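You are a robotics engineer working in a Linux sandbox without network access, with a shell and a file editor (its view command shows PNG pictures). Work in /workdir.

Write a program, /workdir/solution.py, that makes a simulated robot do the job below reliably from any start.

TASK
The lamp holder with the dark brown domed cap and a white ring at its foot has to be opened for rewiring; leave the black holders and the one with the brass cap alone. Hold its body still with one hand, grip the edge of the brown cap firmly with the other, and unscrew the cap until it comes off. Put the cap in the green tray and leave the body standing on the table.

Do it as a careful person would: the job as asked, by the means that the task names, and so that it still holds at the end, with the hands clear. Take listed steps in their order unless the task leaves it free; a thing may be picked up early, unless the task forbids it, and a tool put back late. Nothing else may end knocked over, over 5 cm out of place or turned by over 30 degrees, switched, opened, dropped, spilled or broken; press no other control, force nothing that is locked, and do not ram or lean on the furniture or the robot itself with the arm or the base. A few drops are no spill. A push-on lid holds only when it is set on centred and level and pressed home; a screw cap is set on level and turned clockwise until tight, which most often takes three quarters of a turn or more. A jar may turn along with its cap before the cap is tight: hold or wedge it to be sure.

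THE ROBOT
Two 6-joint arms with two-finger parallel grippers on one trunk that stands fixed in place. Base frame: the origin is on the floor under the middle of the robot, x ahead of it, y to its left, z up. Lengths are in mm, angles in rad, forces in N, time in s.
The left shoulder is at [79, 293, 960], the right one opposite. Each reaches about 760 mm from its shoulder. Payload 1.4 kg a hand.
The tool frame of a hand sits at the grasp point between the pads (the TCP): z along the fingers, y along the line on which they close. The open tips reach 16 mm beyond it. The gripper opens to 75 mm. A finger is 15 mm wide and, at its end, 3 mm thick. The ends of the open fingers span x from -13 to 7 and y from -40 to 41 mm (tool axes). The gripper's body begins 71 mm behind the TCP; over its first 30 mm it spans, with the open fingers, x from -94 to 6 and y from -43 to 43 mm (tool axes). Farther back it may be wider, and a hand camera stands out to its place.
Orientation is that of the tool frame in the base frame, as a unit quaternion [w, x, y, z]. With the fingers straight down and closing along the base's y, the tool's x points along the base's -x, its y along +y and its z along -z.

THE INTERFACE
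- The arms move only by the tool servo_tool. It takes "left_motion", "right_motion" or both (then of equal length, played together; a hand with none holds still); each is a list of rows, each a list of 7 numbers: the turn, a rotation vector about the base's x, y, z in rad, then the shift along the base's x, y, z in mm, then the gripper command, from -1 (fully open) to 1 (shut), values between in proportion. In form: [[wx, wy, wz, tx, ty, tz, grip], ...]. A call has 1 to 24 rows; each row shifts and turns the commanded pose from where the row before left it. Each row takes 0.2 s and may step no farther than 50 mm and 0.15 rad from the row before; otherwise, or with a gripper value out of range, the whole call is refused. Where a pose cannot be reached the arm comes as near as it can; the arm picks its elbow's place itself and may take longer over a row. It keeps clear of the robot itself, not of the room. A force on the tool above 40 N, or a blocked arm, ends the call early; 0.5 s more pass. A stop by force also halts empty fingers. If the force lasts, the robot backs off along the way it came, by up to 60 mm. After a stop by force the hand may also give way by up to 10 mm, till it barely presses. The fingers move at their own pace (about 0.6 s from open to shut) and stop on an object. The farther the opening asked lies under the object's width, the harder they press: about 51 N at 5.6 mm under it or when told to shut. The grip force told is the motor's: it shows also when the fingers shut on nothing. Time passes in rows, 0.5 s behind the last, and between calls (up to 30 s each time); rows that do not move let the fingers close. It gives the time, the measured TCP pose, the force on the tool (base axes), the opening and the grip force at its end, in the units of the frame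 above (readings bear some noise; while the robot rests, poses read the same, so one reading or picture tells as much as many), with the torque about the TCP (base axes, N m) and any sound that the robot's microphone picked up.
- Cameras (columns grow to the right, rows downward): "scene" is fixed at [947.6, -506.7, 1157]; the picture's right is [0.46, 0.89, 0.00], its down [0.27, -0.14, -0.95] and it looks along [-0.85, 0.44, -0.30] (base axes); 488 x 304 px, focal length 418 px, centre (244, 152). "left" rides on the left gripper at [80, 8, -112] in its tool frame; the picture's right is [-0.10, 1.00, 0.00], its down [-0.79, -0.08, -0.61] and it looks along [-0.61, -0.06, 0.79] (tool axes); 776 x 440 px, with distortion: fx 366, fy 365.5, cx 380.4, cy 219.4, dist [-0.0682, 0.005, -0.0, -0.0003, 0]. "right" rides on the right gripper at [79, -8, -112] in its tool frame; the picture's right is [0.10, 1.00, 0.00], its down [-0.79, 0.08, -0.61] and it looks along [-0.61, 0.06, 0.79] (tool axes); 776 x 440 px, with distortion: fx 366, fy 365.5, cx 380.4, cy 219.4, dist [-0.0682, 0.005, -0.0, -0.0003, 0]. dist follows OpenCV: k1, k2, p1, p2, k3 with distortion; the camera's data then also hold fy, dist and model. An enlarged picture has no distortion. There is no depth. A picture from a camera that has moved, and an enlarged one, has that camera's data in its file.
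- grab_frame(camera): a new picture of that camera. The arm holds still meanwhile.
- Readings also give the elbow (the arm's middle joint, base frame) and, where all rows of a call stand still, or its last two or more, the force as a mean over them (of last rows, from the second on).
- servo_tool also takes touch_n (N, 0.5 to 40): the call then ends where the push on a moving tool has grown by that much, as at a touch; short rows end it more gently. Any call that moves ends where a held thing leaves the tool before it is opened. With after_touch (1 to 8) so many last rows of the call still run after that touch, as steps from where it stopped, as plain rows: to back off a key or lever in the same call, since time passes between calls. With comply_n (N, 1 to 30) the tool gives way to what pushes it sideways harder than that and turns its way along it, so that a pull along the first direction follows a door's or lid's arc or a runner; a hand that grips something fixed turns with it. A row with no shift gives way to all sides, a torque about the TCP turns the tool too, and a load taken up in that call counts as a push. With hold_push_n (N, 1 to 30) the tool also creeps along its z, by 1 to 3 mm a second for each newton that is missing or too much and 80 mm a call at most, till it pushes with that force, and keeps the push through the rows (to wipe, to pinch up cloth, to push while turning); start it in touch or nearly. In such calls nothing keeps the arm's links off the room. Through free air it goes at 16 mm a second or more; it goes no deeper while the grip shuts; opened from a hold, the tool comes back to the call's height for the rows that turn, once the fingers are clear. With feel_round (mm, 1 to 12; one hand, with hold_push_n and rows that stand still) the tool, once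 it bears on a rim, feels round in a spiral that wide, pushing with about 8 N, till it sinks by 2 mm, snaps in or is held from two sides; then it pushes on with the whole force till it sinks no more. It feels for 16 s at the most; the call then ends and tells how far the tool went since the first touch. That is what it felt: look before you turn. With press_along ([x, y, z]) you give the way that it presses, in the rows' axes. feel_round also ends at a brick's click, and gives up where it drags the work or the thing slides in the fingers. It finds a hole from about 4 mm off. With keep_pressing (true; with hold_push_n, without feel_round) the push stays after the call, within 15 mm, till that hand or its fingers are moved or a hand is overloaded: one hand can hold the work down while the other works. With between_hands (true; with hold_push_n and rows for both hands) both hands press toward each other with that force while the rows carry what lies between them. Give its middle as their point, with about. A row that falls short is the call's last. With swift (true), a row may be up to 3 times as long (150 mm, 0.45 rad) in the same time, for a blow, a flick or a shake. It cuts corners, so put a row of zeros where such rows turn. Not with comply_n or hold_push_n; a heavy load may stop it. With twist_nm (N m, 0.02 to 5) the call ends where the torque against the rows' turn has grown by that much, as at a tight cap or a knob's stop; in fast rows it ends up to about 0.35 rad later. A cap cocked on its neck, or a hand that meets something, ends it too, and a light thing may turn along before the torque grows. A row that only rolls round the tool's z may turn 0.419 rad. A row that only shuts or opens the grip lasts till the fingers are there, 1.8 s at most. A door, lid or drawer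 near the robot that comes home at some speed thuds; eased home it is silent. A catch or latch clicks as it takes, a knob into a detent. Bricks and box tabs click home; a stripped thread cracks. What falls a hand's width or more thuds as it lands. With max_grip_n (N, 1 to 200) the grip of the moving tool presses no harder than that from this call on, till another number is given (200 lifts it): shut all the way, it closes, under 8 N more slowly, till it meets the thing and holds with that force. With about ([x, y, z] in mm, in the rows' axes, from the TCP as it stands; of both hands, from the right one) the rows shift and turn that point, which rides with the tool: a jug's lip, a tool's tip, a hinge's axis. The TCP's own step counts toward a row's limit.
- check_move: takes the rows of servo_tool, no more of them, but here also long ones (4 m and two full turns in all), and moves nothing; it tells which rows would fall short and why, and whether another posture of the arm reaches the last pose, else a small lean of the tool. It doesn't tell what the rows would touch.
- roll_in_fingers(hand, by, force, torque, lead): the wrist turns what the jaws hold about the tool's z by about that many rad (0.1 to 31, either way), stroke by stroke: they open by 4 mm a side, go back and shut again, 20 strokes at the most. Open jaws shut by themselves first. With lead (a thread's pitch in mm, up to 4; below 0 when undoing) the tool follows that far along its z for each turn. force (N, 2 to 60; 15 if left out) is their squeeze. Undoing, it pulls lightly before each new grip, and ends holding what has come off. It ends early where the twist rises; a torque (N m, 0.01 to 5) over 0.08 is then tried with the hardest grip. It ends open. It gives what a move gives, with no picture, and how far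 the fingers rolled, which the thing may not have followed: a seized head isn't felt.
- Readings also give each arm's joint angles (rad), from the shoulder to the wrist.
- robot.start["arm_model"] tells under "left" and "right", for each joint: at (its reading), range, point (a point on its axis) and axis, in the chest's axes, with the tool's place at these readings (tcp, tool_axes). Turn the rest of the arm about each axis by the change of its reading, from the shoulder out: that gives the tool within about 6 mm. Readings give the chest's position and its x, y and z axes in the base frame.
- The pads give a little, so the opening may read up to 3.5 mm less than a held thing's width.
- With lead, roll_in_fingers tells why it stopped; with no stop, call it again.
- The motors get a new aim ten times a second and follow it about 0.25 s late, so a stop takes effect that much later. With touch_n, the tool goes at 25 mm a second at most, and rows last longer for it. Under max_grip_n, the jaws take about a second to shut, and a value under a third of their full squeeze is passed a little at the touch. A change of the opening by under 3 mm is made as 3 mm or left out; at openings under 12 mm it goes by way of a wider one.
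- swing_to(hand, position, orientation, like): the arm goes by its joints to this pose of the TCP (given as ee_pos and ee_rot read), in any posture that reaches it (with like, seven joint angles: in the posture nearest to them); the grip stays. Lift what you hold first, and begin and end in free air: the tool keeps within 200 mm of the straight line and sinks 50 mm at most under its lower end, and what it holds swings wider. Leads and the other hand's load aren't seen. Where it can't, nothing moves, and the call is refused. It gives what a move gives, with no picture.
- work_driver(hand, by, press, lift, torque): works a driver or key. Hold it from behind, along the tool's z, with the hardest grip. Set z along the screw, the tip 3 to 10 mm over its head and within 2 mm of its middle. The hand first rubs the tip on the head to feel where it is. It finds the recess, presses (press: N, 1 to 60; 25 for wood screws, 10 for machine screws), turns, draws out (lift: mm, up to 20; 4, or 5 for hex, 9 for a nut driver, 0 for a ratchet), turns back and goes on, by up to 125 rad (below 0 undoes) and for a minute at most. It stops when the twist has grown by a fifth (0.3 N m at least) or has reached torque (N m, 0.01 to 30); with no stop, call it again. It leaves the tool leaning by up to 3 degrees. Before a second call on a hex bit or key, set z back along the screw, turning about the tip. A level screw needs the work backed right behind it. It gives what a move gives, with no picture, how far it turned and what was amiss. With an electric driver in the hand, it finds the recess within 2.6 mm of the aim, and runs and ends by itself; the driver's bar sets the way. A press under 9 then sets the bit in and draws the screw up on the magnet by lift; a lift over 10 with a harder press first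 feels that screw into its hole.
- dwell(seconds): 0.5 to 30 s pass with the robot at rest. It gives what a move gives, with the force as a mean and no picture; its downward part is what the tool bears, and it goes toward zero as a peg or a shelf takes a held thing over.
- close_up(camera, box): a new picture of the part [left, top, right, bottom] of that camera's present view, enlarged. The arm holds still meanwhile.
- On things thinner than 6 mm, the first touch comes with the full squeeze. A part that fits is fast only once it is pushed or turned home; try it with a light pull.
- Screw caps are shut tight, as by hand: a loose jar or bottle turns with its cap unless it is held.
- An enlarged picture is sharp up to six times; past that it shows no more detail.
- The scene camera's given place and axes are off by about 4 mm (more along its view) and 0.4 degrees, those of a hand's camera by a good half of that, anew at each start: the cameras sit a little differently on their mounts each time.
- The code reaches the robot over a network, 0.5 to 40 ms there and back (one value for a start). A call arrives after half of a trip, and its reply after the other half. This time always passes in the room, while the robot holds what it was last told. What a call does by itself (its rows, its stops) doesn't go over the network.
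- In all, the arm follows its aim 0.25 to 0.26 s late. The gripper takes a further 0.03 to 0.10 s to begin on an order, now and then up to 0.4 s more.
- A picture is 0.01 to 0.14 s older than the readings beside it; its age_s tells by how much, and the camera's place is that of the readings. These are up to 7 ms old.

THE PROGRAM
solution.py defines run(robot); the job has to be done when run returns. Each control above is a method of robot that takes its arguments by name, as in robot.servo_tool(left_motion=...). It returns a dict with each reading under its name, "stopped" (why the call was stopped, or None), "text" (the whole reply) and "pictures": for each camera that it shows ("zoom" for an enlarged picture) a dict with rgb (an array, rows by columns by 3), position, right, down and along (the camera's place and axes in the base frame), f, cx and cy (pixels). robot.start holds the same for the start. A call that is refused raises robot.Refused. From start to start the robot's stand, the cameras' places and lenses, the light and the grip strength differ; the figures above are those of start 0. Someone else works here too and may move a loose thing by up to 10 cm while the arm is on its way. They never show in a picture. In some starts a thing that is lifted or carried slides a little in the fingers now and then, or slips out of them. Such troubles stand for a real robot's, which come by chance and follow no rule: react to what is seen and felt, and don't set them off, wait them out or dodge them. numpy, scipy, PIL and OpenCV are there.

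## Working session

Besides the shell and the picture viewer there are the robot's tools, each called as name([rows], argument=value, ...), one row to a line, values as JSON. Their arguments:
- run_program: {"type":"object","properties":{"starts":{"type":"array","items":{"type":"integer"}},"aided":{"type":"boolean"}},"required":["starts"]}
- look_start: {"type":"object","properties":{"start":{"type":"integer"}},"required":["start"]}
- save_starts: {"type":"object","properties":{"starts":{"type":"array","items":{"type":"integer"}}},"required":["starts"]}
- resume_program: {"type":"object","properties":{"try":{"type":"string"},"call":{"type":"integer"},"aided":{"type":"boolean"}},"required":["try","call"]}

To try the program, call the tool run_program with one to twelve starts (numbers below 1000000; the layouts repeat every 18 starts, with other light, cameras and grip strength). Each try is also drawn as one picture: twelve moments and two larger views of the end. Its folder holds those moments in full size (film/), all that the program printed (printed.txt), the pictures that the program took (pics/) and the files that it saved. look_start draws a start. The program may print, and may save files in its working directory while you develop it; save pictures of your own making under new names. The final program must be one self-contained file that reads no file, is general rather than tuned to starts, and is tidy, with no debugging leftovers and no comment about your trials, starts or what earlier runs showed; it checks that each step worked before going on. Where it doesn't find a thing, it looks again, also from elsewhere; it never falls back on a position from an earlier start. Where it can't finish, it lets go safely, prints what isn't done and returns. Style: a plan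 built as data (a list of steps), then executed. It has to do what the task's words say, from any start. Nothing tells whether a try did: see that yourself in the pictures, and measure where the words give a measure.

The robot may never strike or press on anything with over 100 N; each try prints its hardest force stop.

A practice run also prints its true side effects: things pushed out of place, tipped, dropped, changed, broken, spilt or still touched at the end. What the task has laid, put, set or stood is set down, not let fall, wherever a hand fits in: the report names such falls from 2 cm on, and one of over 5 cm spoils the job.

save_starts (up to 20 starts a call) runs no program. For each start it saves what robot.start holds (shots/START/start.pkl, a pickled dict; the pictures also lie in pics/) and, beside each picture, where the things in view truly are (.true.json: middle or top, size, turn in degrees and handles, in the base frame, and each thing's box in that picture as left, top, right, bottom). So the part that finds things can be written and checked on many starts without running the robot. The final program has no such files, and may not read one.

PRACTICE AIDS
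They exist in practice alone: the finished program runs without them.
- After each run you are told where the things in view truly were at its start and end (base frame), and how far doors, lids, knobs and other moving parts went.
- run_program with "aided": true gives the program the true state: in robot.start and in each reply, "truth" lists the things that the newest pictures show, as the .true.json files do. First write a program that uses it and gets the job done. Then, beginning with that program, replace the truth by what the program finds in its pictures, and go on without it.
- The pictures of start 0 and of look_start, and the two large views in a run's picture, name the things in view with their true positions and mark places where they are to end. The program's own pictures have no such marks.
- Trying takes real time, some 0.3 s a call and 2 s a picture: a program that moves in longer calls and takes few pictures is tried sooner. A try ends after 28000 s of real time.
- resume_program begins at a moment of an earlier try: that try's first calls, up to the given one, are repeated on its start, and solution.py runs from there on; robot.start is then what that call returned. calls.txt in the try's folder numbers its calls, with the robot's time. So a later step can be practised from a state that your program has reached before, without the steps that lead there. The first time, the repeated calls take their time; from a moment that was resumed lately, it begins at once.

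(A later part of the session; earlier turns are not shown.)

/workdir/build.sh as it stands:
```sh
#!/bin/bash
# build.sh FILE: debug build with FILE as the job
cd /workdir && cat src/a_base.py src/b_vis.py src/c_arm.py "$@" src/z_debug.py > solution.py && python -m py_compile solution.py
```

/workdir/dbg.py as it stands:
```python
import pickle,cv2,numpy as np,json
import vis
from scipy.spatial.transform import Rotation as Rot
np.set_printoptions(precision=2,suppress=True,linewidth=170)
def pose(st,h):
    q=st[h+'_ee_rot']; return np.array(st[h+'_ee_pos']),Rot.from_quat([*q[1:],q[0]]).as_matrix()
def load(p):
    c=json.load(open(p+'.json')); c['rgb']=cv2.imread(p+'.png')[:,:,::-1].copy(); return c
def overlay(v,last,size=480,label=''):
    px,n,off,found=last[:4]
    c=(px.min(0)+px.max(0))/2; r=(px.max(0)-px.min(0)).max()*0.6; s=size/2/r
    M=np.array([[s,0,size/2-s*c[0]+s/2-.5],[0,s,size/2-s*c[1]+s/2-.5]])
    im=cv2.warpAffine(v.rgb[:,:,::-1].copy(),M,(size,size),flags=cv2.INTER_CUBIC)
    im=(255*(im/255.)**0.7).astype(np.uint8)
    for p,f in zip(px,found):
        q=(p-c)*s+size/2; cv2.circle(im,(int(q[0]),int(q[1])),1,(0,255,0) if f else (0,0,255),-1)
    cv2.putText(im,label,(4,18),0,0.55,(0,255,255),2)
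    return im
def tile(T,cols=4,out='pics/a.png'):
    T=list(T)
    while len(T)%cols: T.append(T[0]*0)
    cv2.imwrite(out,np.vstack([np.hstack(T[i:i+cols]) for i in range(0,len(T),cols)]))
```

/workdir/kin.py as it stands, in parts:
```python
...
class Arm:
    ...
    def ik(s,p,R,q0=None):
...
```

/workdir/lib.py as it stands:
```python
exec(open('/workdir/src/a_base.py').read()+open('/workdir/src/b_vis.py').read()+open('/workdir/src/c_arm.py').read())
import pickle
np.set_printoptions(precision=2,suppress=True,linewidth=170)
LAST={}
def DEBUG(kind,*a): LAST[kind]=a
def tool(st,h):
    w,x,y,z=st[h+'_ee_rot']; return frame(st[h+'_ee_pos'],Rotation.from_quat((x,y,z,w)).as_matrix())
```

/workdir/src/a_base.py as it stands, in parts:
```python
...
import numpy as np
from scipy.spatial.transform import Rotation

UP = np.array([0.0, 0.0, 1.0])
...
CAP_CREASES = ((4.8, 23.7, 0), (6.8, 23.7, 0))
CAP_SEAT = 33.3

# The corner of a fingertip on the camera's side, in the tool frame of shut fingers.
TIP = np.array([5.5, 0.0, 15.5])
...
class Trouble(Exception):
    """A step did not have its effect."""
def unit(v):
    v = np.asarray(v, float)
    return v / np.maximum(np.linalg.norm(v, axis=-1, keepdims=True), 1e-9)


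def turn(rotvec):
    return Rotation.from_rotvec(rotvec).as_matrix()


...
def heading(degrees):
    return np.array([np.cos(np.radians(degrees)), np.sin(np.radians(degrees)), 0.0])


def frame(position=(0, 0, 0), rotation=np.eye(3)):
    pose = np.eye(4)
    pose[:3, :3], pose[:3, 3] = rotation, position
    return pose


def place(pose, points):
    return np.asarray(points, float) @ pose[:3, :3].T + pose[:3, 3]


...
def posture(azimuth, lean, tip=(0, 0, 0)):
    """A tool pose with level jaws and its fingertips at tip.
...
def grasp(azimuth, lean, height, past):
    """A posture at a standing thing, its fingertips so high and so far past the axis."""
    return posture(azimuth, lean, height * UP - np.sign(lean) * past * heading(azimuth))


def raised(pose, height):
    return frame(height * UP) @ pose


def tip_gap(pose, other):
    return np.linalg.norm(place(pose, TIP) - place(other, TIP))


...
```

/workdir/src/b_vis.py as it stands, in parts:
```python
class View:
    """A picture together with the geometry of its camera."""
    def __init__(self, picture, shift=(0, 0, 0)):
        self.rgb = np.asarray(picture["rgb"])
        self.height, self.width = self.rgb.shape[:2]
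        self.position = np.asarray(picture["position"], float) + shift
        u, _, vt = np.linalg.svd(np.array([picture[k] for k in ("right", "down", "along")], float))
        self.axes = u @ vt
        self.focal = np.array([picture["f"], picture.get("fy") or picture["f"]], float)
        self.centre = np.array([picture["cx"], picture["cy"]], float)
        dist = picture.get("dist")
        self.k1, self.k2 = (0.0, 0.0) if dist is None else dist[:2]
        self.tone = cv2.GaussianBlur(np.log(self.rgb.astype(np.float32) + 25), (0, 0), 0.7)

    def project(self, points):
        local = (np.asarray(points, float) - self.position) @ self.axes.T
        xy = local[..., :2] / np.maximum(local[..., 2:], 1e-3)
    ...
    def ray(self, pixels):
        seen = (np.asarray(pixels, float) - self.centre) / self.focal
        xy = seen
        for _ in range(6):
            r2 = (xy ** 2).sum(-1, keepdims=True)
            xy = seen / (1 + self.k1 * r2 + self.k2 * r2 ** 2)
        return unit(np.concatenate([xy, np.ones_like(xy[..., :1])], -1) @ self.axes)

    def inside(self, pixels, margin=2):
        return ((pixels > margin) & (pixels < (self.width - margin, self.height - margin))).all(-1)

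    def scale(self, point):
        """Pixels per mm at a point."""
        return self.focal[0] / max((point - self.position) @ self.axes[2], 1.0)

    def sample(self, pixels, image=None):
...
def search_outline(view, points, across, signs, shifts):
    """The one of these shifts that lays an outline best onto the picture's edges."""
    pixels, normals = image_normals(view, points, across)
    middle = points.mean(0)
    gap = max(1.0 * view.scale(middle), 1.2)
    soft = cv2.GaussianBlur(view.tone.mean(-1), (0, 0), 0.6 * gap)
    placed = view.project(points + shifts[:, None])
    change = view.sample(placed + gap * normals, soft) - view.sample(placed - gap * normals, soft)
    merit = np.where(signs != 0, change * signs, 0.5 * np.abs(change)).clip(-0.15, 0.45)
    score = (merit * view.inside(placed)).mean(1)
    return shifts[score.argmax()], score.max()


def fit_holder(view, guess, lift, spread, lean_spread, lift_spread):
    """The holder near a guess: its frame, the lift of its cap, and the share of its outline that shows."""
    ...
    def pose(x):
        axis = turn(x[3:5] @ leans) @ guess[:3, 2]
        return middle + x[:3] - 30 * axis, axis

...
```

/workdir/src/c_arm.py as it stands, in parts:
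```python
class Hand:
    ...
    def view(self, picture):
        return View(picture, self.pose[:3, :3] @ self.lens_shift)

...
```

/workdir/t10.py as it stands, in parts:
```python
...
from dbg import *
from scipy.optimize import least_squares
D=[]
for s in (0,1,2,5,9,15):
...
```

```bash
cd /workdir && cat > src/b2_find.py <<'EOF'


def floor_grid(middle, reach, pitch):
    """Points of a level square about a middle."""
    side = np.arange(-reach, reach + 0.1, pitch)
    return middle + np.stack(np.meshgrid(side, side, (0.0,), indexing="ij"), -1)[:, :, 0]


def shades(view, feet, offsets):
    """Brightness at offsets (toward the camera, across, up) from each foot; NaN outside the picture."""
    towards = unit((view.position - feet) * (1, 1, 0))
    axes = np.stack([towards, np.cross(UP, towards), np.broadcast_to(UP, feet.shape)], -2)
    pixels = view.project(feet[..., None, :] + np.asarray(offsets, float) @ axes)
    return np.where(view.inside(pixels), view.sample(pixels, view.grey), np.nan)


def darkness(view, feet, height):
    """How much darker than its surroundings a round thing of this height is at each of these feet."""
    levels = np.linspace(min(13, height / 2), height - 13, 3)
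    inner = shades(view, feet, [(0, side, z) for side in (-10, 0, 10) for z in levels])
    outer = shades(view, feet, [(0, side, z) for side in (-24, 24) for z in levels]
                   + [(a, side, z) for a, z in ((22, 0), (-19, height + 4)) for side in (-12, 12)])
    inner, outer = np.sort(inner, -1), np.sort(outer, -1)
    return np.nan_to_num(outer[..., 2] - inner[..., -2] + outer.mean(-1) - inner.mean(-1)) / 2


def dark_spots(view, feet, height, count=4):
    """The few places among these feet where a dark round thing most likely stands."""
    feet = feet.reshape(-1, 3)
    feet = feet[view.inside(view.project(feet))]
    if not len(feet):
        return []
    score, pixels, spots = darkness(view, feet, height), view.project(feet + height / 2 * UP), []
    while len(spots) < count and score.max() > 0.35:
        best = score.argmax()
        spots.append(feet[best])
        DEBUG('spot', feet[best], score[best])
        score[np.linalg.norm(pixels - pixels[best], axis=1) < 30 * view.scale(feet[best])] = 0
    return spots


def colours(view, holder, radius, height, arc):
    """The middling log colour on the near side of a circle round the holder."""
    eye = place(np.linalg.inv(holder), view.position)
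    angles = np.arctan2(eye[1], eye[0]) + np.radians(np.linspace(-arc, arc, 15))
    circle = np.stack([radius * np.cos(angles), radius * np.sin(angles), np.full(15, height)], -1)
    return np.median(view.sample(view.project(place(holder, circle))), 0)
EOF
python - <<'EOF'
import re
s=open('/workdir/src/b_vis.py').read()
s=s.replace("""(0, 0), 0.7)

    def project""","""(0, 0), 0.7)
        self.grey = self.tone.mean(-1)

    def project""").replace("cv2.GaussianBlur(view.tone.mean(-1), (0, 0), 0.6 * gap)","cv2.GaussianBlur(view.grey, (0, 0), 0.6 * gap)")
open('/workdir/src/b_vis.py','w').write(s)
s=open('/workdir/lib.py').read()
s=s.replace("open('/workdir/src/b_vis.py').read()+","open('/workdir/src/b_vis.py').read()+open('/workdir/src/b2_find.py').read()+")
open('/workdir/lib.py','w').write(s)
EOF
sed -i 's#src/b_vis.py src/c_arm.py#src/b_vis.py src/b2_find.py src/c_arm.py#' build.sh
cat > t13.py <<'EOF'
from lib import *
import time, lib
HOLD={0:(470,-40),1:(420,-90),2:(520,-90)}
def lay(s): return 0 if s in (0,3,6,9) else 1 if s in (1,4,7,10,12,14,16) else 2
def views():
    for s in range(18):
        S=pickle.load(open(f'shots/{s}/start.pkl','rb'))
        for c in ('left','right','scene'): yield s,c,View(S['pictures'][c])
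    for s in (0,1,2,5,9,15):
        L=pickle.load(open(f'runs/007_start{s}/log.pkl','rb'))
        for i in (0,3,4,5): yield s,f'sv{i}',View(L[i]['pic'])
if __name__=='__main__':
  for s,c,v in views():
    if c=='scene': continue
    H=np.array([*HOLD[lay(s)],760.]); t=time.time()
    feet=np.array([floor_grid((520,0,z),450,5.) for z in (700,740,780,820)])
    out=[]
    for f in dark_spots(v,feet,57):
        F,_,sh=fit_holder(v,frame(f),0,30,3,0)
        ring=colours(v,F,18,4,55); cap=colours(v,F,16,42,70); body=colours(v,F,16.3,20,60); tab=colours(v,F,30,0,100)
        ok=np.linalg.norm(F[:3,3]-H)<50
        out.append(f"{'*' if ok else ' '}d{darkness(v,F[:3,3],57):.2f} s{sh:.2f} r{ring.mean()-body.mean():.1f} w{ring[2]-ring[0]-tab[2]+tab[0]:.2f} b{cap[0]-cap[2]:.2f}"+(f" {(F[:3,3]-H).round(0)}" if ok else ''))
    print(s,c,'|'.join(out))
  print(time.time()-t)
EOF
python t13.py
```

```text
0 left  d0.76 s0.46 r0.8 w0.35 b0.51| d0.49 s0.15 r0.2 w0.25 b0.29| d0.42 s0.17 r0.4 w0.09 b0.39| d0.70 s0.19 r0.3 w0.16 b0.29
0 right  d0.70 s0.51 r0.8 w0.58 b0.38| d0.78 s0.18 r0.5 w0.02 b-0.01| d0.28 s0.34 r0.4 w-0.16 b-0.00
1 left *d0.86 s0.78 r0.5 w0.12 b0.47 [ 18. -14.   7.]| d0.74 s0.16 r0.1 w0.38 b0.19| d0.21 s0.18 r0.6 w0.05 b0.34
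1 right *d0.68 s0.75 r0.2 w0.36 b0.51 [ 11.  -1. -10.]| d0.20 s0.53 r-0.2 w0.27 b0.20| d0.00 s0.15 r0.1 w0.46 b0.02| d0.14 s0.38 r0.0 w-0.01 b0.89
2 left  d0.82 s0.11 r0.9 w0.01 b0.33| d0.77 s0.13 r0.1 w0.30 b0.22| d0.07 s0.24 r0.4 w-0.00 b0.11
2 right  d0.70 s0.56 r0.8 w0.38 b0.54| d0.72 s0.17 r0.6 w0.08 b0.06|*d0.78 s0.57 r0.8 w0.22 b0.48 [ -4. -22. -12.]| d-0.08 s0.29 r0.5 w0.07 b0.15
3 left  d0.73 s0.16 r0.3 w0.22 b0.22|*d0.23 s0.71 r0.7 w0.35 b0.47 [ 16. -14. -22.]| d0.76 s0.24 r0.8 w0.06 b0.39| d0.68 s0.17 r0.5 w0.14 b0.22
3 right  d0.80 s0.19 r0.9 w0.03 b0.21|*d0.85 s0.73 r0.5 w0.45 b0.51 [15.  0. -8.]| d0.75 s0.13 r0.9 w0.10 b0.20| d0.65 s0.18 r0.4 w0.06 b0.26
4 left *d0.90 s0.82 r0.7 w0.19 b0.43 [ -1. -15.  -4.]| d0.59 s0.17 r0.1 w0.35 b0.26| d-0.14 s0.25 r0.0 w0.00 b0.13| d0.56 s0.21 r0.2 w0.07 b0.25
4 right  d0.61 s0.59 r-0.1 w0.12 b0.40| d0.75 s0.16 r0.8 w-0.04 b0.12| d0.14 s0.50 r0.5 w-0.29 b0.07| d0.76 s0.17 r0.8 w0.08 b0.05
5 left *d0.84 s0.78 r0.8 w0.28 b0.47 [ -7. -13. -15.]| d0.38 s0.12 r0.2 w0.25 b0.28
5 right  d0.78 s0.44 r0.9 w0.62 b0.48| d0.80 s0.16 r0.9 w0.02 b0.01
6 left *d0.91 s0.77 r0.6 w0.20 b0.42 [ 18. -21.  19.]| d0.70 s0.17 r0.2 w0.16 b0.32| d-0.20 s0.18 r0.1 w0.02 b-0.21| d0.24 s0.30 r0.0 w0.17 b0.02
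6 right *d0.72 s0.63 r0.8 w0.55 b0.47 [  0.  42. -26.]| d0.80 s0.19 r0.9 w0.05 b-0.02| d-0.06 s0.32 r-0.3 w0.24 b-0.05
7 left  d0.78 s0.17 r0.2 w0.18 b0.17| d0.72 s0.19 r0.8 w-0.03 b0.33| d0.07 s0.61 r0.4 w0.14 b0.48
7 right  d0.72 s0.79 r0.9 w0.56 b0.38| d0.76 s0.18 r0.8 w-0.01 b0.05| d0.25 s0.45 r0.0 w-0.10 b-0.01| d0.19 s0.37 r-0.0 w0.02 b0.90
8 left  d0.71 s0.17 r0.7 w0.09 b0.20| d0.32 s0.13 r0.2 w0.34 b0.24| d0.42 s0.14 r0.7 w0.15 b0.31| d-0.23 s0.29 r0.1 w-0.06 b0.24
8 right  d0.75 s0.17 r0.7 w0.09 b0.02| d0.72 s0.73 r0.9 w0.52 b0.37| d-0.11 s0.21 r-0.4 w0.09 b-0.06| d0.26 s0.30 r-0.4 w0.11 b-0.13
9 left  d0.78 s0.16 r0.2 w0.36 b0.26| d0.78 s0.22 r0.8 w0.04 b0.38
9 right  d0.78 s0.43 r0.9 w0.60 b0.43| d0.76 s0.19 r0.8 w0.12 b-0.09| d-0.06 s0.32 r-0.0 w0.17 b-0.11
10 left  d0.78 s0.16 r0.5 w0.12 b0.38| d0.77 s0.25 r0.7 w0.05 b0.41| d0.76 s0.22 r0.6 w0.07 b0.33| d0.16 s0.66 r0.8 w0.33 b0.55
10 right *d0.63 s0.73 r0.1 w0.29 b0.51 [ 9. 16.  0.]| d0.64 s0.28 r0.1 w-0.36 b0.25| d0.25 s0.24 r0.1 w0.23 b0.09| d0.30 s0.36 r0.2 w-0.06 b0.42
11 left  d0.73 s0.20 r0.4 w0.11 b0.30| d0.31 s0.23 r0.3 w-0.01 b0.46
11 right *d0.74 s0.72 r0.6 w0.42 b0.56 [ 9.  2. -9.]| d0.75 s0.15 r0.3 w-0.01 b0.33| d0.75 s0.22 r0.9 w0.02 b0.29| d0.42 s0.15 r0.8 w0.08 b0.27
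12 left *d0.86 s0.74 r0.6 w0.25 b0.49 [-12. -14.  -3.]| d0.80 s0.19 r0.2 w0.25 b0.30| d0.31 s0.18 r0.2 w0.06 b0.40
12 right *d0.75 s0.52 r0.3 w0.03 b0.61 [-14.  -3.  31.]| d0.61 s0.21 r0.3 w0.16 b0.31| d0.43 s0.45 r-0.1 w0.04 b0.35| d0.18 s0.43 r0.1 w0.01 b0.99
13 left  d0.62 s0.15 r0.2 w0.23 b0.15| d0.82 s0.17 r0.7 w0.01 b0.22| d0.81 s0.22 r0.3 w0.12 b0.05| d0.07 s0.25 r0.4 w0.03 b-0.04
13 right *d0.82 s0.72 r0.7 w0.40 b0.40 [19. 16. -3.]| d0.77 s0.21 r0.9 w0.01 b0.11| d0.70 s0.19 r0.4 w0.05 b0.38| d0.70 s0.18 r0.8 w0.08 b0.15
14 left  d0.72 s0.45 r0.8 w0.35 b0.44| d0.76 s0.18 r0.6 w0.10 b0.18| d0.30 s0.35 r0.8 w-0.14 b0.33| d0.73 s0.15 r0.2 w0.25 b0.22
14 right *d0.82 s0.74 r0.3 w0.24 b0.60 [ 9.  5. -8.]| d0.00 s0.51 r-0.2 w-0.06 b0.38| d0.47 s0.19 r0.8 w-0.06 b0.20| d0.42 s0.18 r0.2 w0.07 b0.37
15 left  d0.74 s0.19 r0.2 w0.35 b0.16| d0.41 s0.18 r0.4 w-0.28 b0.34| d0.13 s0.30 r0.4 w-0.00 b0.11
15 right *d0.62 s0.76 r0.5 w0.40 b0.50 [  2.   1. -19.]| d0.76 s0.16 r0.5 w0.10 b0.37| d0.65 s0.20 r0.5 w0.03 b0.13| d0.00 s0.52 r-0.0 w-0.08 b0.18
16 left *d0.78 s0.75 r0.7 w0.22 b0.47 [ -4.  -5. -12.]| d0.78 s0.15 r0.1 w0.36 b0.26| d0.33 s0.38 r0.7 w-0.06 b0.34| d0.43 s0.20 r0.1 w0.26 b0.37
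16 right *d0.85 s0.73 r0.3 w0.36 b0.37 [14.  7. -4.]| d0.65 s0.19 r0.8 w-0.02 b0.06| d0.54 s0.26 r0.2 w0.15 b0.16| d0.01 s0.45 r0.1 w-0.00 b0.86
17 left  d0.43 s0.60 r0.9 w0.36 b0.53| d0.78 s0.15 r0.5 w0.12 b0.31| d0.30 s0.24 r0.5 w-0.04 b0.40
17 right *d0.76 s0.81 r0.9 w0.50 b0.44 [ 21.  -6. -14.]| d0.71 s0.18 r0.7 w-0.01 b0.06| d0.08 s0.38 r0.6 w-0.10 b0.39| d0.15 s0.40 r0.2 w0.00 b0.93
0 sv0 *d0.92 s0.68 r0.9 w0.41 b0.45 [  6. -32. -13.]| d0.67 s0.17 r0.1 w0.35 b0.31
0 sv3  d0.36 s0.60 r-0.0 w0.20 b0.41| d0.48 s0.44 r1.0 w0.01 b0.13| d0.64 s0.15 r0.6 w0.01 b0.47|*d0.55 s0.16 r0.8 w0.03 b-0.06 [ 28. -14. -24.]
0 sv4  d-0.02 s0.26 r0.1 w-0.10 b0.18| d0.36 s0.25 r0.0 w-0.14 b0.42| d0.26 s0.27 r0.0 w-0.35 b0.42| d0.24 s0.19 r0.0 w0.40 b0.20
0 sv5 *d0.71 s0.79 r0.1 w0.30 b0.56 [ 2. 13.  2.]| d0.19 s0.23 r0.0 w-0.00 b0.32| d0.26 s0.18 r0.0 w-0.02 b0.39| d0.14 s0.18 r0.0 w0.02 b0.62
1 sv0 *d0.81 s0.81 r0.7 w0.12 b0.36 [20. -3. -4.]| d0.58 s0.24 r0.8 w-0.02 b0.42| d0.29 s0.16 r0.1 w0.28 b0.33| d-0.31 s0.29 r0.0 w-0.00 b-0.22
1 sv3 *d0.77 s0.71 r0.4 w0.38 b0.50 [ 13.  -3. -13.]| d0.39 s0.43 r0.0 w0.11 b0.16| d0.75 s0.25 r0.2 w-0.26 b0.29| d0.22 s0.19 r0.7 w-0.10 b0.01
1 sv4  d0.22 s0.25 r-0.1 w0.09 b0.20| d0.23 s0.20 r0.0 w0.46 b0.18| d0.26 s0.23 r0.0 w-0.00 b0.36| d0.10 s0.22 r0.0 w0.03 b0.58
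1 sv5 *d0.51 s0.77 r0.4 w0.15 b0.60 [  6.  -6. -14.]| d0.25 s0.19 r0.0 w0.37 b0.21| d0.20 s0.29 r-0.0 w0.49 b0.21| d0.37 s0.30 r0.4 w0.06 b0.15
2 sv0  d0.84 s0.70 r0.9 w0.40 b0.42| d0.71 s0.19 r0.1 w0.39 b0.24| d0.62 s0.25 r0.6 w-0.06 b0.41
2 sv3 *d0.59 s0.76 r0.7 w0.45 b0.54 [ 16.  -7. -15.]| d0.82 s0.20 r0.9 w0.08 b0.34| d0.71 s0.19 r0.7 w0.07 b0.18| d0.46 s0.51 r-0.0 w0.01 b0.31
2 sv4  d0.26 s0.25 r-0.8 w0.04 b0.46| d0.27 s0.26 r-0.1 w0.08 b0.24| d0.34 s0.19 r0.0 w0.41 b0.24| d0.22 s0.29 r0.0 w0.40 b0.46
2 sv5 *d0.76 s0.71 r0.1 w0.29 b0.61 [  5.  -7. -15.]| d0.26 s0.23 r0.0 w0.01 b0.42| d0.11 s0.17 r0.0 w-0.00 b0.68| d0.38 s0.28 r0.4 w0.02 b0.27
5 sv0 *d0.87 s0.68 r0.9 w0.39 b0.44 [  2. -30. -26.]| d0.59 s0.18 r0.1 w0.33 b0.31| d0.21 s0.28 r0.2 w0.36 b0.41
5 sv3  d0.38 s0.46 r-0.0 w0.16 b0.34| d0.31 s0.20 r0.8 w0.02 b0.40| d-0.12 s0.15 r0.8 w-0.01 b0.45| d0.24 s0.47 r0.1 w-0.00 b0.98
5 sv4  d0.25 s0.24 r0.0 w0.31 b0.48| d0.32 s0.33 r-0.1 w0.05 b0.27| d0.11 s0.18 r-0.0 w0.02 b0.76
5 sv5 *d0.77 s0.74 r0.1 w0.25 b0.65 [ -1.   0. -14.]| d0.24 s0.20 r0.1 w-0.04 b0.45| d0.14 s0.22 r0.0 w-0.01 b0.70| d0.42 s0.30 r0.4 w0.02 b0.35
9 sv0 *d0.84 s0.81 r0.7 w0.23 b0.42 [ 15. -17.  14.]| d0.68 s0.16 r0.5 w0.16 b0.32| d0.07 s0.26 r0.4 w0.02 b-0.19
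9 sv3 *d0.68 s0.77 r0.7 w0.44 b0.44 [ -5.   7. -21.]| d0.54 s0.51 r-0.0 w0.20 b0.20| d0.62 s0.23 r0.4 w0.02 b-0.03| d0.08 s0.32 r0.4 w-0.06 b0.10
9 sv4  d0.17 s0.26 r-0.0 w-0.10 b0.38| d0.21 s0.20 r0.0 w0.38 b0.16| d-0.00 s0.32 r-0.0 w-0.14 b0.14
9 sv5 *d0.78 s0.55 r0.1 w0.06 b0.56 [-21.  -6.  35.]| d0.21 s0.24 r0.0 w-0.01 b0.37| d0.23 s0.20 r0.0 w0.01 b0.28| d0.21 s0.21 r0.0 w0.38 b0.19
15 sv0 *d0.85 s0.71 r0.8 w0.37 b0.46 [ 34.  -3. -30.]| d0.70 s0.16 r0.1 w0.34 b0.25| d0.61 s0.20 r0.6 w-0.02 b0.42
15 sv3 *d0.44 s0.76 r0.7 w0.39 b0.47 [  4.   0. -21.]| d0.36 s0.49 r0.0 w0.05 b0.21| d0.58 s0.21 r0.7 w0.03 b0.06| d0.31 s0.19 r0.9 w-0.00 b0.25
15 sv4  d0.23 s0.27 r0.0 w0.46 b0.41| d0.41 s0.27 r0.0 w0.47 b0.31| d0.19 s0.19 r0.0 w0.44 b0.17| d0.14 s0.26 r-0.1 w0.05 b0.20
15 sv5 *d0.73 s0.71 r0.1 w0.25 b0.53 [ -1.   1. -15.]| d0.12 s0.20 r0.0 w-0.01 b0.61| d0.23 s0.23 r0.0 w0.01 b0.36| d0.20 s0.19 r0.0 w-0.06 b0.35
1.252424955368042
```

```bash
cd /workdir && cat > t14.py <<'EOF'
from lib import *
from kin import Arm
A={s:Arm(s) for s in ('left','right')}
def margin(side,pose):
    q,e,m=A[side].ik(pose[:3,3],pose[:3,:3])
    return (np.degrees(m.min()) if e<2e-3 else -99), m.argmin()
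def backed(p,d): return p@frame((0,0,-d))
for az in (-85,-70,-55):
    print('az',az)
    for y in (-100,-130,-160,-190,-220,-250):
        o=[]
        for x in (280,310,340,370,400,430):
            W=frame((x,y,760))
            r=[margin('right',backed(W@grasp(az,38,11,4),d)) for d in (0,110)]
            a=np.degrees(np.arctan2(y+300,x-60))
            r+=[margin('right',backed(W@grasp(a,-35,14,5),d)) for d in (0,110)]
            l=[margin('left',raised(W@grasp(az+rel,-61,36,1),u)) for rel in (-21,14) for u in (0,15)]+[margin('left',raised(backed(W@grasp(az,-61,36,1),150),40))]
            o.append('R%3.0f(%d) L%3.0f(%d)'%(*min(r),*min(l)))
        print(y,' | '.join(o))
print('tray')
for T in ((370,140),(320,90),(420,90),(220,90),(520,90),(320,-10),(370,240)):
    print(T,[('%3.0f(%d)'%margin('left',posture(az,-36,(*T,770)))) for az in (-85,-70,-55,-40,-25)])
print('survey',[margin('right',posture(0,0,t)) for t in ((260,-170,1000),(390,-170,1000),(390,-30,1000),(390,-330,1000),(470,-170,980),(260,-170,1020))])
print('survey',[margin('left',posture(0,0,t)) for t in ((270,200,1000),(380,200,1000),(280,250,960))])
EOF
python t14.py
```

```text
az -85
-100 R 18(5) L 29(2) | R 20(5) L 34(2) | R 21(5) L 35(4) | R 22(5) L 34(4) | R 23(5) L 33(4) | R 24(5) L 32(4)
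-130 R 19(2) L 31(2) | R 23(2) L 37(2) | R 27(2) L 37(4) | R 29(5) L 36(4) | R 29(5) L 34(4) | R 30(5) L 33(4)
-160 R 15(2) L 35(2) | R 20(2) L 40(2) | R 25(2) L 39(4) | R 29(2) L 37(4) | R 32(3) L 36(4) | R 28(3) L 34(4)
-190 R 12(2) L 39(2) | R 17(2) L 43(4) | R 23(2) L 41(4) | R 27(2) L 39(4) | R 27(3) L 37(4) | R 24(3) L 36(4)
-220 R  9(2) L 44(2) | R 15(2) L 44(4) | R 22(2) L 42(4) | R 25(3) L 40(4) | R 23(3) L 39(4) | R 19(3) L 37(4)
-250 R  7(2) L 48(4) | R 13(2) L 46(4) | R 20(2) L 44(4) | R 21(3) L 42(4) | R 18(3) L 40(4) | R 15(3) L 12(2)
az -70
-100 R 22(2) L 18(2) | R 26(2) L 22(2) | R 30(2) L 27(2) | R 26(3) L 32(2) | R 22(3) L 38(2) | R 16(3) L 42(4)
-130 R 19(2) L 22(2) | R 23(2) L 26(2) | R 27(3) L 30(2) | R 23(3) L 35(2) | R 18(3) L 41(2) | R 13(3) L 44(4)
-160 R 15(2) L 27(2) | R 20(2) L 30(2) | R 23(3) L 35(2) | R 19(3) L 39(2) | R 15(3) L 45(2) | R  9(3) L 46(4)
-190 R 12(2) L 32(2) | R 17(2) L 35(2) | R 19(3) L 39(2) | R 16(3) L 44(2) | R 11(3) L 49(2) | R  5(3) L 48(4)
-220 R  9(2) L 38(2) | R 15(2) L 41(2) | R 16(3) L 45(2) | R 12(3) L 49(2) | R  7(3) L 52(4) | R  1(3) L 50(4)
-250 R  7(2) L 44(2) | R 13(2) L 47(2) | R 12(3) L 51(2) | R  8(3) L 55(2) | R  3(3) L 53(4) | R -4(3) L 51(1)
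az -55
-100 R 22(2) L 18(2) | R 20(3) L 19(2) | R 15(3) L 22(2) | R 10(3) L 26(2) | R  2(3) L 30(2) | R-10(3) L 35(2)
-130 R 19(2) L 22(2) | R 17(3) L 24(2) | R 13(3) L 27(2) | R  7(3) L 30(2) | R -0(3) L 34(2) | R-12(3) L 39(2)
-160 R 15(2) L 28(2) | R 15(3) L 30(2) | R 10(3) L 32(2) | R  5(3) L 35(2) | R -3(3) L 39(2) | R-17(3) L 44(2)
-190 R 12(2) L 34(2) | R 12(3) L 36(2) | R  7(3) L 38(2) | R  2(3) L 41(2) | R -6(3) L 45(2) | R-99(3) L 49(2)
-220 R  9(2) L 41(2) | R  9(3) L 42(2) | R  4(3) L 44(2) | R -1(3) L 47(2) | R-10(3) L 51(2) | R-99(3) L 55(2)
-250 R  7(2) L 47(2) | R  6(3) L 49(2) | R  1(3) L 51(2) | R -5(3) L 54(2) | R-15(3) L 58(2) | R-99(3) L 56(1)
tray
(370, 140) [' 48(2)', ' 41(2)', ' 36(2)', ' 33(2)', ' 32(2)']
(320, 90) [' 39(2)', ' 34(2)', ' 30(2)', ' 29(2)', ' 30(2)']
(420, 90) [' 56(4)', ' 58(2)', ' 53(2)', ' 50(2)', ' 50(2)']
(220, 90) [' 18(2)', ' 14(2)', ' 13(2)', ' 14(2)', ' 17(2)']
(520, 90) [' 52(3)', ' 61(4)', ' 68(4)', ' 76(1)', ' 75(2)']
(320, -10) [' 52(2)', ' 48(2)', ' 46(2)', ' 47(2)', ' 49(2)']
(370, 240) [' 33(5)', ' 41(2)', ' 34(2)', ' 29(2)', ' 26(2)']
survey [(np.float64(4.428401333688765), np.int64(3)), (np.float64(-4.789831714569153), np.int64(3)), (-99, np.int64(3)), (np.float64(-1.658971288211065), np.int64(3)), (-99, np.int64(3)), (np.float64(-0.21949101760563894), np.int64(3))]
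survey [(np.float64(4.446168806286137), np.int64(3)), (np.float64(-1.9298400441655874), np.int64(3)), (np.float64(13.579131647436618), np.int64(3))]
```

```bash
cd /workdir && cat >> src/b2_find.py <<'EOF'


def bare_table(view, foot, cells):
    """Which cells show the table's own colour, as it is round the holder at this foot, and which show at all."""
    around = view.project(foot + 55 * np.array([heading(a) for a in range(0, 360, 10)]))
    table = np.median(view.sample(around[view.inside(around)]), 0)
    pixels = view.project(cells)
    red, green, blue = np.moveaxis(view.sample(pixels), -1, 0)
    bare = ((red - blue > 0.4 * (table[0] - table[2])) & (red > table[0] - 0.75)
            & (red - green > 0.25 * (table[0] - table[1])) & (red - green < table[0] - table[1] + 0.25))
    for height in range(0, 61, 10):
        middle = foot + height * UP
        bare |= np.linalg.norm(pixels - view.project(middle), axis=-1) < 27 * view.scale(middle)
    seen = view.inside(pixels)
    return bare & seen, seen


def green_outline(view):
    """Pixels along the outside of the largest green patch, without those at the picture's border or at a finger."""
    red, green, blue = np.moveaxis(cv2.GaussianBlur(view.tone, (0, 0), 1.0), -1, 0)
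    mask = cv2.morphologyEx(np.uint8((green - red > 0.06) & (green - blue > 0.08)), cv2.MORPH_OPEN, np.ones((3, 3)))
    joined = cv2.connectedComponents(cv2.dilate(mask, np.ones((9, 9))))[1] * mask
    sizes = np.bincount(joined.ravel(), minlength=2)[1:]
    if sizes.max() < 1500:
        raise Trouble("no green tray shows")
    patch = np.uint8(joined == 1 + sizes.argmax())
    pixels = np.vstack(cv2.findContours(patch, cv2.RETR_EXTERNAL, cv2.CHAIN_APPROX_NONE)[0])[:, 0]
    hull = cv2.convexHull(pixels)
    pixels = np.array([p for p in pixels[::3] + 0.0 if cv2.pointPolygonTest(hull, tuple(p), True) < 2]) + 0.5
    beyond = view.sample(pixels + 7 * unit(pixels - hull[:, 0].mean(0)))[:, 0]
    return pixels[view.inside(pixels, 3) & (beyond > np.percentile(red, 75) - 0.9)]


def fit_tray(view, level, level_spread):
    """The frame of the green tray, which stands on a table at about this level."""
    rays = view.ray(green_outline(view))
    rays = rays[rays[:, 2] < -0.1]
    if len(rays) < 25:
        raise Trouble("too little of the green tray shows")
    ranges = (level + TRAY[2] - view.position[2]) / rays[:, 2]
    (x, y), _, angle = cv2.minAreaRect(np.float32(view.position + ranges[:, None] * rays)[:, :2].copy())
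    box = np.array([(a, b, c) for a in (-0.5, 0.5) for b in (-0.5, 0.5) for c in (0, 1)]) * TRAY

    def misfit(p):
        corners = place(frame(p[:3], turn(p[3] * UP)), box) - view.position
        local = corners @ view.axes.T
        ring = corners[cv2.convexHull(np.float32(local[:, :2] / np.maximum(local[:, 2:], 1)), returnPoints=False)[:, 0]]
        outward = unit(np.cross(np.roll(ring, -1, 0), ring))
        return np.append((rays @ outward.T).max(1) * ranges / 5, (p[2] - level) / level_spread)

    best = min((least_squares(misfit, (x, y, level, np.radians(angle + side)), loss="cauchy", f_scale=0.5,
                              x_scale=(5, 5, 5, 0.1), diff_step=1e-4) for side in (0, 90)), key=lambda fit: fit.cost)
    share = np.mean(np.abs(best.fun) < 0.6)
    DEBUG('note', f'tray {best.x[:3]} yaw {np.degrees(best.x[3]):.0f} share {share:.2f} n {len(rays)}')
    DEBUG('tray', view.project(view.position + rays), np.abs(best.fun[:-1]) < 0.6, view.project(place(frame(best.x[:3], turn(best.x[3] * UP)), box)))
    if share < 0.6:
        raise Trouble("the green patch is not shaped like the tray")
    return frame(best.x[:3], turn(best.x[3] * UP))
EOF
python - <<'EOF'
s=open('/workdir/src/a_base.py').read()
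s=s.replace("from scipy.spatial.transform import Rotation","from scipy.optimize import least_squares\nfrom scipy.spatial.transform import Rotation")
s=s.replace("CAP_SEAT = 33.3\n","CAP_SEAT = 33.3\nTRAY = np.array([110.0, 130.0, 28.0])\n")
open('/workdir/src/a_base.py','w').write(s)
EOF
cat > t15.py <<'EOF'
from t13 import *
from dbg import tile
T=[];M=[]
for s,c,v in views():
    H=np.array([*HOLD[lay(s)],760.])
    if c in ('left','sv0'):
        lib.LAST.clear()
        try:
            F=fit_tray(v,760,20); print(s,c,(F[:3,3]-H-(-100,180,0)).round(0),lib.LAST['note'][0])
        except Trouble as e: print(s,c,e,lib.LAST.get('note'))
        if 'tray' in lib.LAST and len(T)<10 and s%2==0:
            px,ok,cs=lib.LAST['tray']; im=v.rgb[:,:,::-1].copy()
            for p,o in zip(px,ok): cv2.circle(im,tuple(p.astype(int)),1,(255,255,0) if o else (0,0,255),-1)
            for p in cs: cv2.circle(im,tuple(p.astype(int)),3,(255,0,255),-1)
            T.append(cv2.resize(im[:330,50:545],(396,264)))
    if c=='sv3':
        foot=H+{0:(5,5,-18),1:(13,-3,-13),2:(16,-7,-15),5:(5,0,-15),9:(-5,7,-21),15:(4,0,-21)}[s]
        cells=floor_grid(np.array([400,-100,foot[2]]),320,4.)
        bare,seen=bare_table(v,foot,cells)
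        im=v.sample(v.project(cells),v.rgb)[:,:,::-1].copy(); im[~seen]=80; im[seen&~bare]=(im[seen&~bare]*0.4+(150,0,150)).astype(np.uint8)
        M.append(cv2.resize(im[::-1,::-1],(330,330),interpolation=cv2.INTER_NEAREST))
cv2.imwrite('pics/a.png',np.vstack([np.hstack(T[:5]),np.hstack(T[5:10]),np.hstack(M)]))
EOF
python t15.py
```

```text
0 left [ 6. -9. -8.] tray [376.22 131.4  752.04] yaw 177 share 1.00 n 193
1 left [ 20. -11.  -4.] tray [339.83  78.9  755.82] yaw 180 share 1.00 n 194
2 left [ 15.   9. -11.] tray [435.02  99.38 748.92] yaw 3 share 0.99 n 127
3 left [  4.  -3. -16.] tray [374.07 136.97 744.27] yaw 2 share 0.99 n 127
4 left [  7.  -9. -13.] tray [327.37  80.53 747.05] yaw 177 share 0.99 n 124
5 left [  3.  -7. -18.] tray [423.35  83.21 742.2 ] yaw 179 share 0.99 n 149
6 left [ 22. -17.   0.] tray [391.92 122.79 760.48] yaw 179 share 0.99 n 166
7 left [ -3. -14. -10.] tray [317.04  75.97 749.64] yaw 2 share 1.00 n 144
8 left [  5.  -3. -11.] tray [424.67  87.3  749.1 ] yaw 179 share 0.95 n 133
9 left [ 12. -19.  -3.] tray [382.05 121.39 756.63] yaw 1 share 0.99 n 138
10 left [  4. -12. -11.] tray [324.38  78.16 749.13] yaw 178 share 1.00 n 144
11 left [ 16. -10. -23.] tray [436.48  79.86 737.08] yaw 3 share 0.96 n 103
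12 left [-5. -5. -5.] tray [315.1   84.76 754.53] yaw 178 share 1.00 n 156
13 left [  4. -12. -10.] tray [423.87  78.47 750.36] yaw 177 share 1.00 n 147
14 left [ 1. -6. -4.] tray [321.38  83.89 756.11] yaw 3 share 1.00 n 168
15 left [ 14.   8. -17.] tray [434.26  98.3  742.61] yaw 3 share 0.99 n 122
16 left [ -1.   2. -10.] tray [318.65  91.63 749.77] yaw 179 share 1.00 n 193
17 left [ 11. -20. -13.] tray [431.11  70.34 746.93] yaw 178 share 0.93 n 111
0 sv0 [ 10. -13. -15.] tray [380.01 126.81 744.84] yaw 177 share 0.99 n 145
1 sv0 [ 24.  -7. -17.] tray [344.25  82.67 742.59] yaw 179 share 0.99 n 163
2 sv0 [ 27.   1. -33.] tray [447.45  91.04 727.26] yaw 2 share 0.97 n 104
5 sv0 [  9. -19. -30.] tray [429.27  70.9  730.07] yaw 178 share 0.96 n 111
9 sv0 [ 20. -19.  -4.] tray [390.   120.54 756.21] yaw 1 share 1.00 n 140
15 sv0 [ 25.  -2. -32.] tray [445.25  88.12 728.09] yaw 3 share 0.97 n 105
```

View /workdir/pics/a.png

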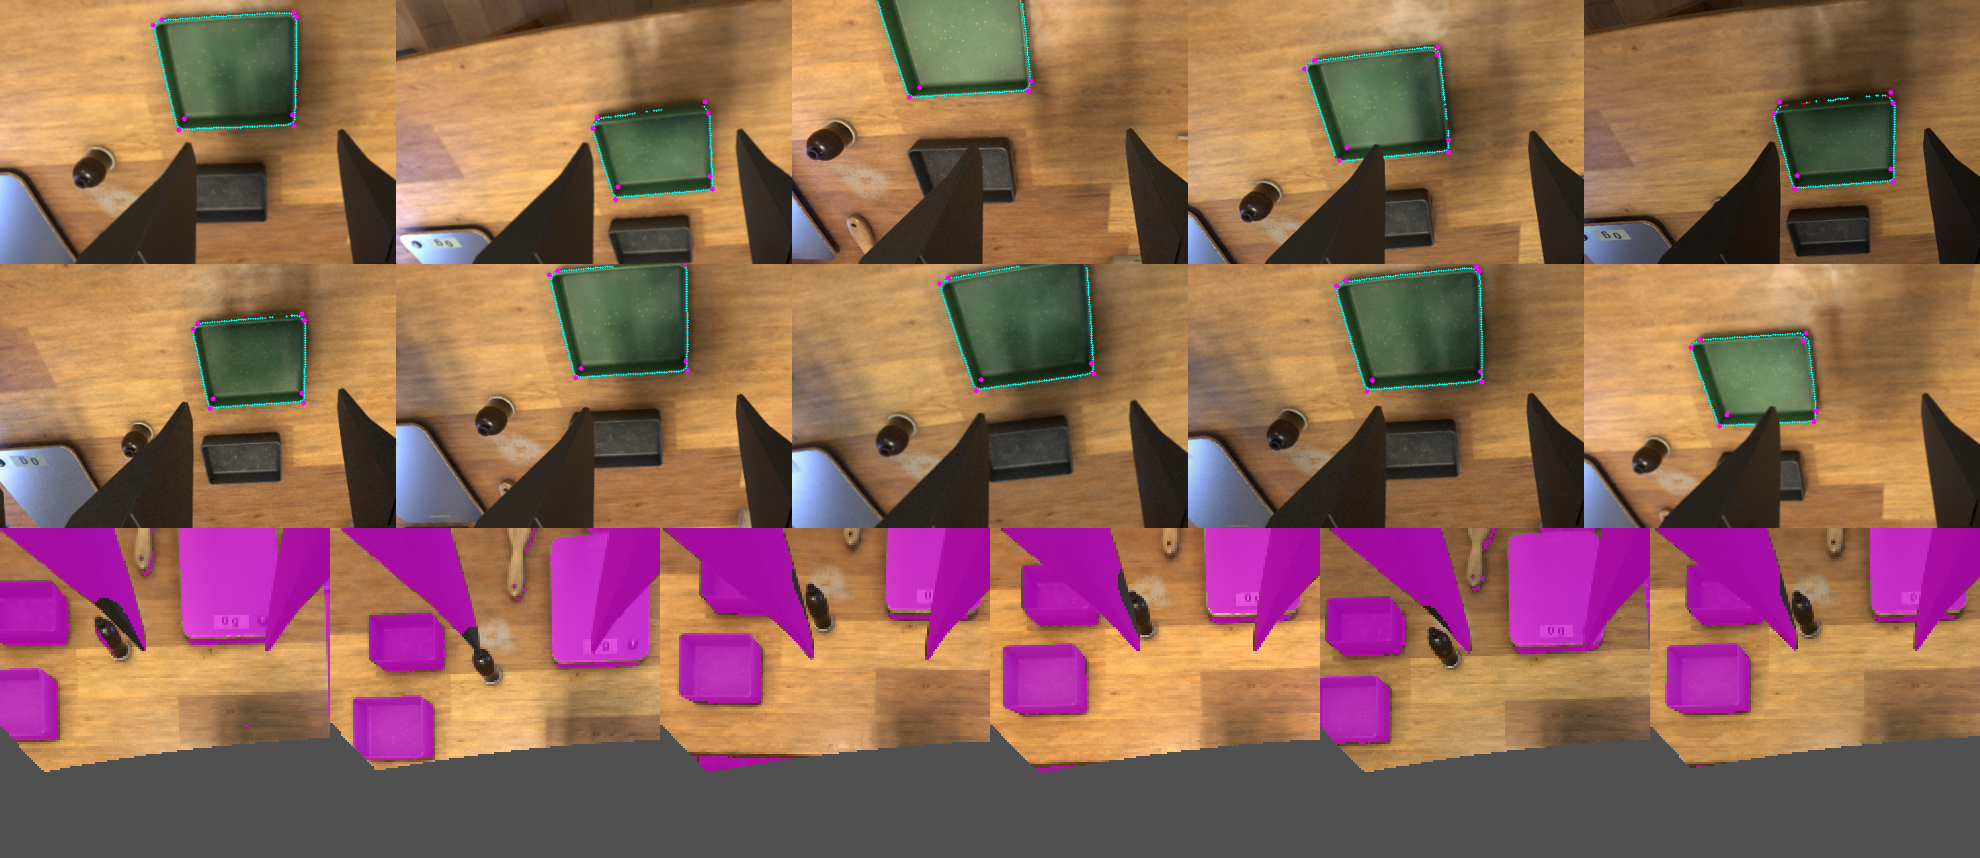

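```bash
cd /workdir && python - <<'EOF'
s=open('src/a_base.py').read()
s=s.replace('''def tip_gap(pose, other):''','''def backed(pose, distance):
    """A tool pose drawn back along its fingers."""
    return pose @ frame(-distance * UP)


def tip_gap(pose, other):''')
open('src/a_base.py','w').write(s)

s=open('src/b2_find.py').read()
s=s.replace("red > table[0] - 0.75","red > table[0] - 0.85")
s+='''

def is_brown_holder(view, holder):
    """Whether a thing of the holder's shape has a white ring at its foot and a dark, brownish cap."""
    ring = max((colours(view, holder, 17.8, z, 55) for z in (1.5, 3, 4.5, 6, 7.5)), key=lambda tone: tone[2])
    cap, table = colours(view, holder, 16, 42, 70), colours(view, holder, 32, 0, 100)
    DEBUG('note', f'ring {ring[2] - cap[2]:.2f} {ring[2] - ring[0] - table[2] + table[0]:.2f} cap {table[0] - cap[0]:.2f} {cap[0] - cap[2]:.2f}')
    white = ring[2] > cap[2] + 0.5 and ring[2] - ring[0] > table[2] - table[0] + 0.1
    return white and cap[0] < table[0] - 0.4 and cap[0] > cap[2] + 0.1


class TableMap:
    """How far each place on the table is from the nearest thing other than the holder."""

    PITCH = 4.0

    def __init__(self, views, foot):
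        cells = floor_grid(np.array([400.0, -100.0, foot[2]]), 360, self.PITCH)
        bare, seen = np.any([bare_table(view, foot, cells) for view in views], 0)
        taken = cv2.morphologyEx(np.uint8(seen & ~bare), cv2.MORPH_OPEN, np.ones((2, 2)))
        self.corner = cells[0, 0, :2]
        self.room = cv2.distanceTransform(1 - taken, cv2.DIST_L2, 5) * self.PITCH
        DEBUG('data', self.room)

    def clearance(self, points):
        cells = np.rint((np.asarray(points)[:, :2] - self.corner) / self.PITCH).astype(int)
        return self.room[tuple(cells.clip(0, len(self.room) - 1).T)].min()
'''
s=s.replace('''    table = np.median(view.sample(around[view.inside(around)]), 0)
''','''    table = np.median(view.sample(around[view.inside(around)]), 0)
''')
open('src/b2_find.py','w').write(s)
EOF
sed -n '/def bare_table/,/return bare/p' src/b2_find.py
```

```text
def bare_table(view, foot, cells):
    """Which cells show the table's own colour, as it is round the holder at this foot, and which show at all."""
    around = view.project(foot + 55 * np.array([heading(a) for a in range(0, 360, 10)]))
    table = np.median(view.sample(around[view.inside(around)]), 0)
    pixels = view.project(cells)
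    red, green, blue = np.moveaxis(view.sample(pixels), -1, 0)
    bare = ((red - blue > 0.4 * (table[0] - table[2])) & (red > table[0] - 0.85)
            & (red - green > 0.25 * (table[0] - table[1])) & (red - green < table[0] - table[1] + 0.25))
    for height in range(0, 61, 10):
        middle = foot + height * UP
        bare |= np.linalg.norm(pixels - view.project(middle), axis=-1) < 27 * view.scale(middle)
    seen = view.inside(pixels)
    return bare & seen, seen
```

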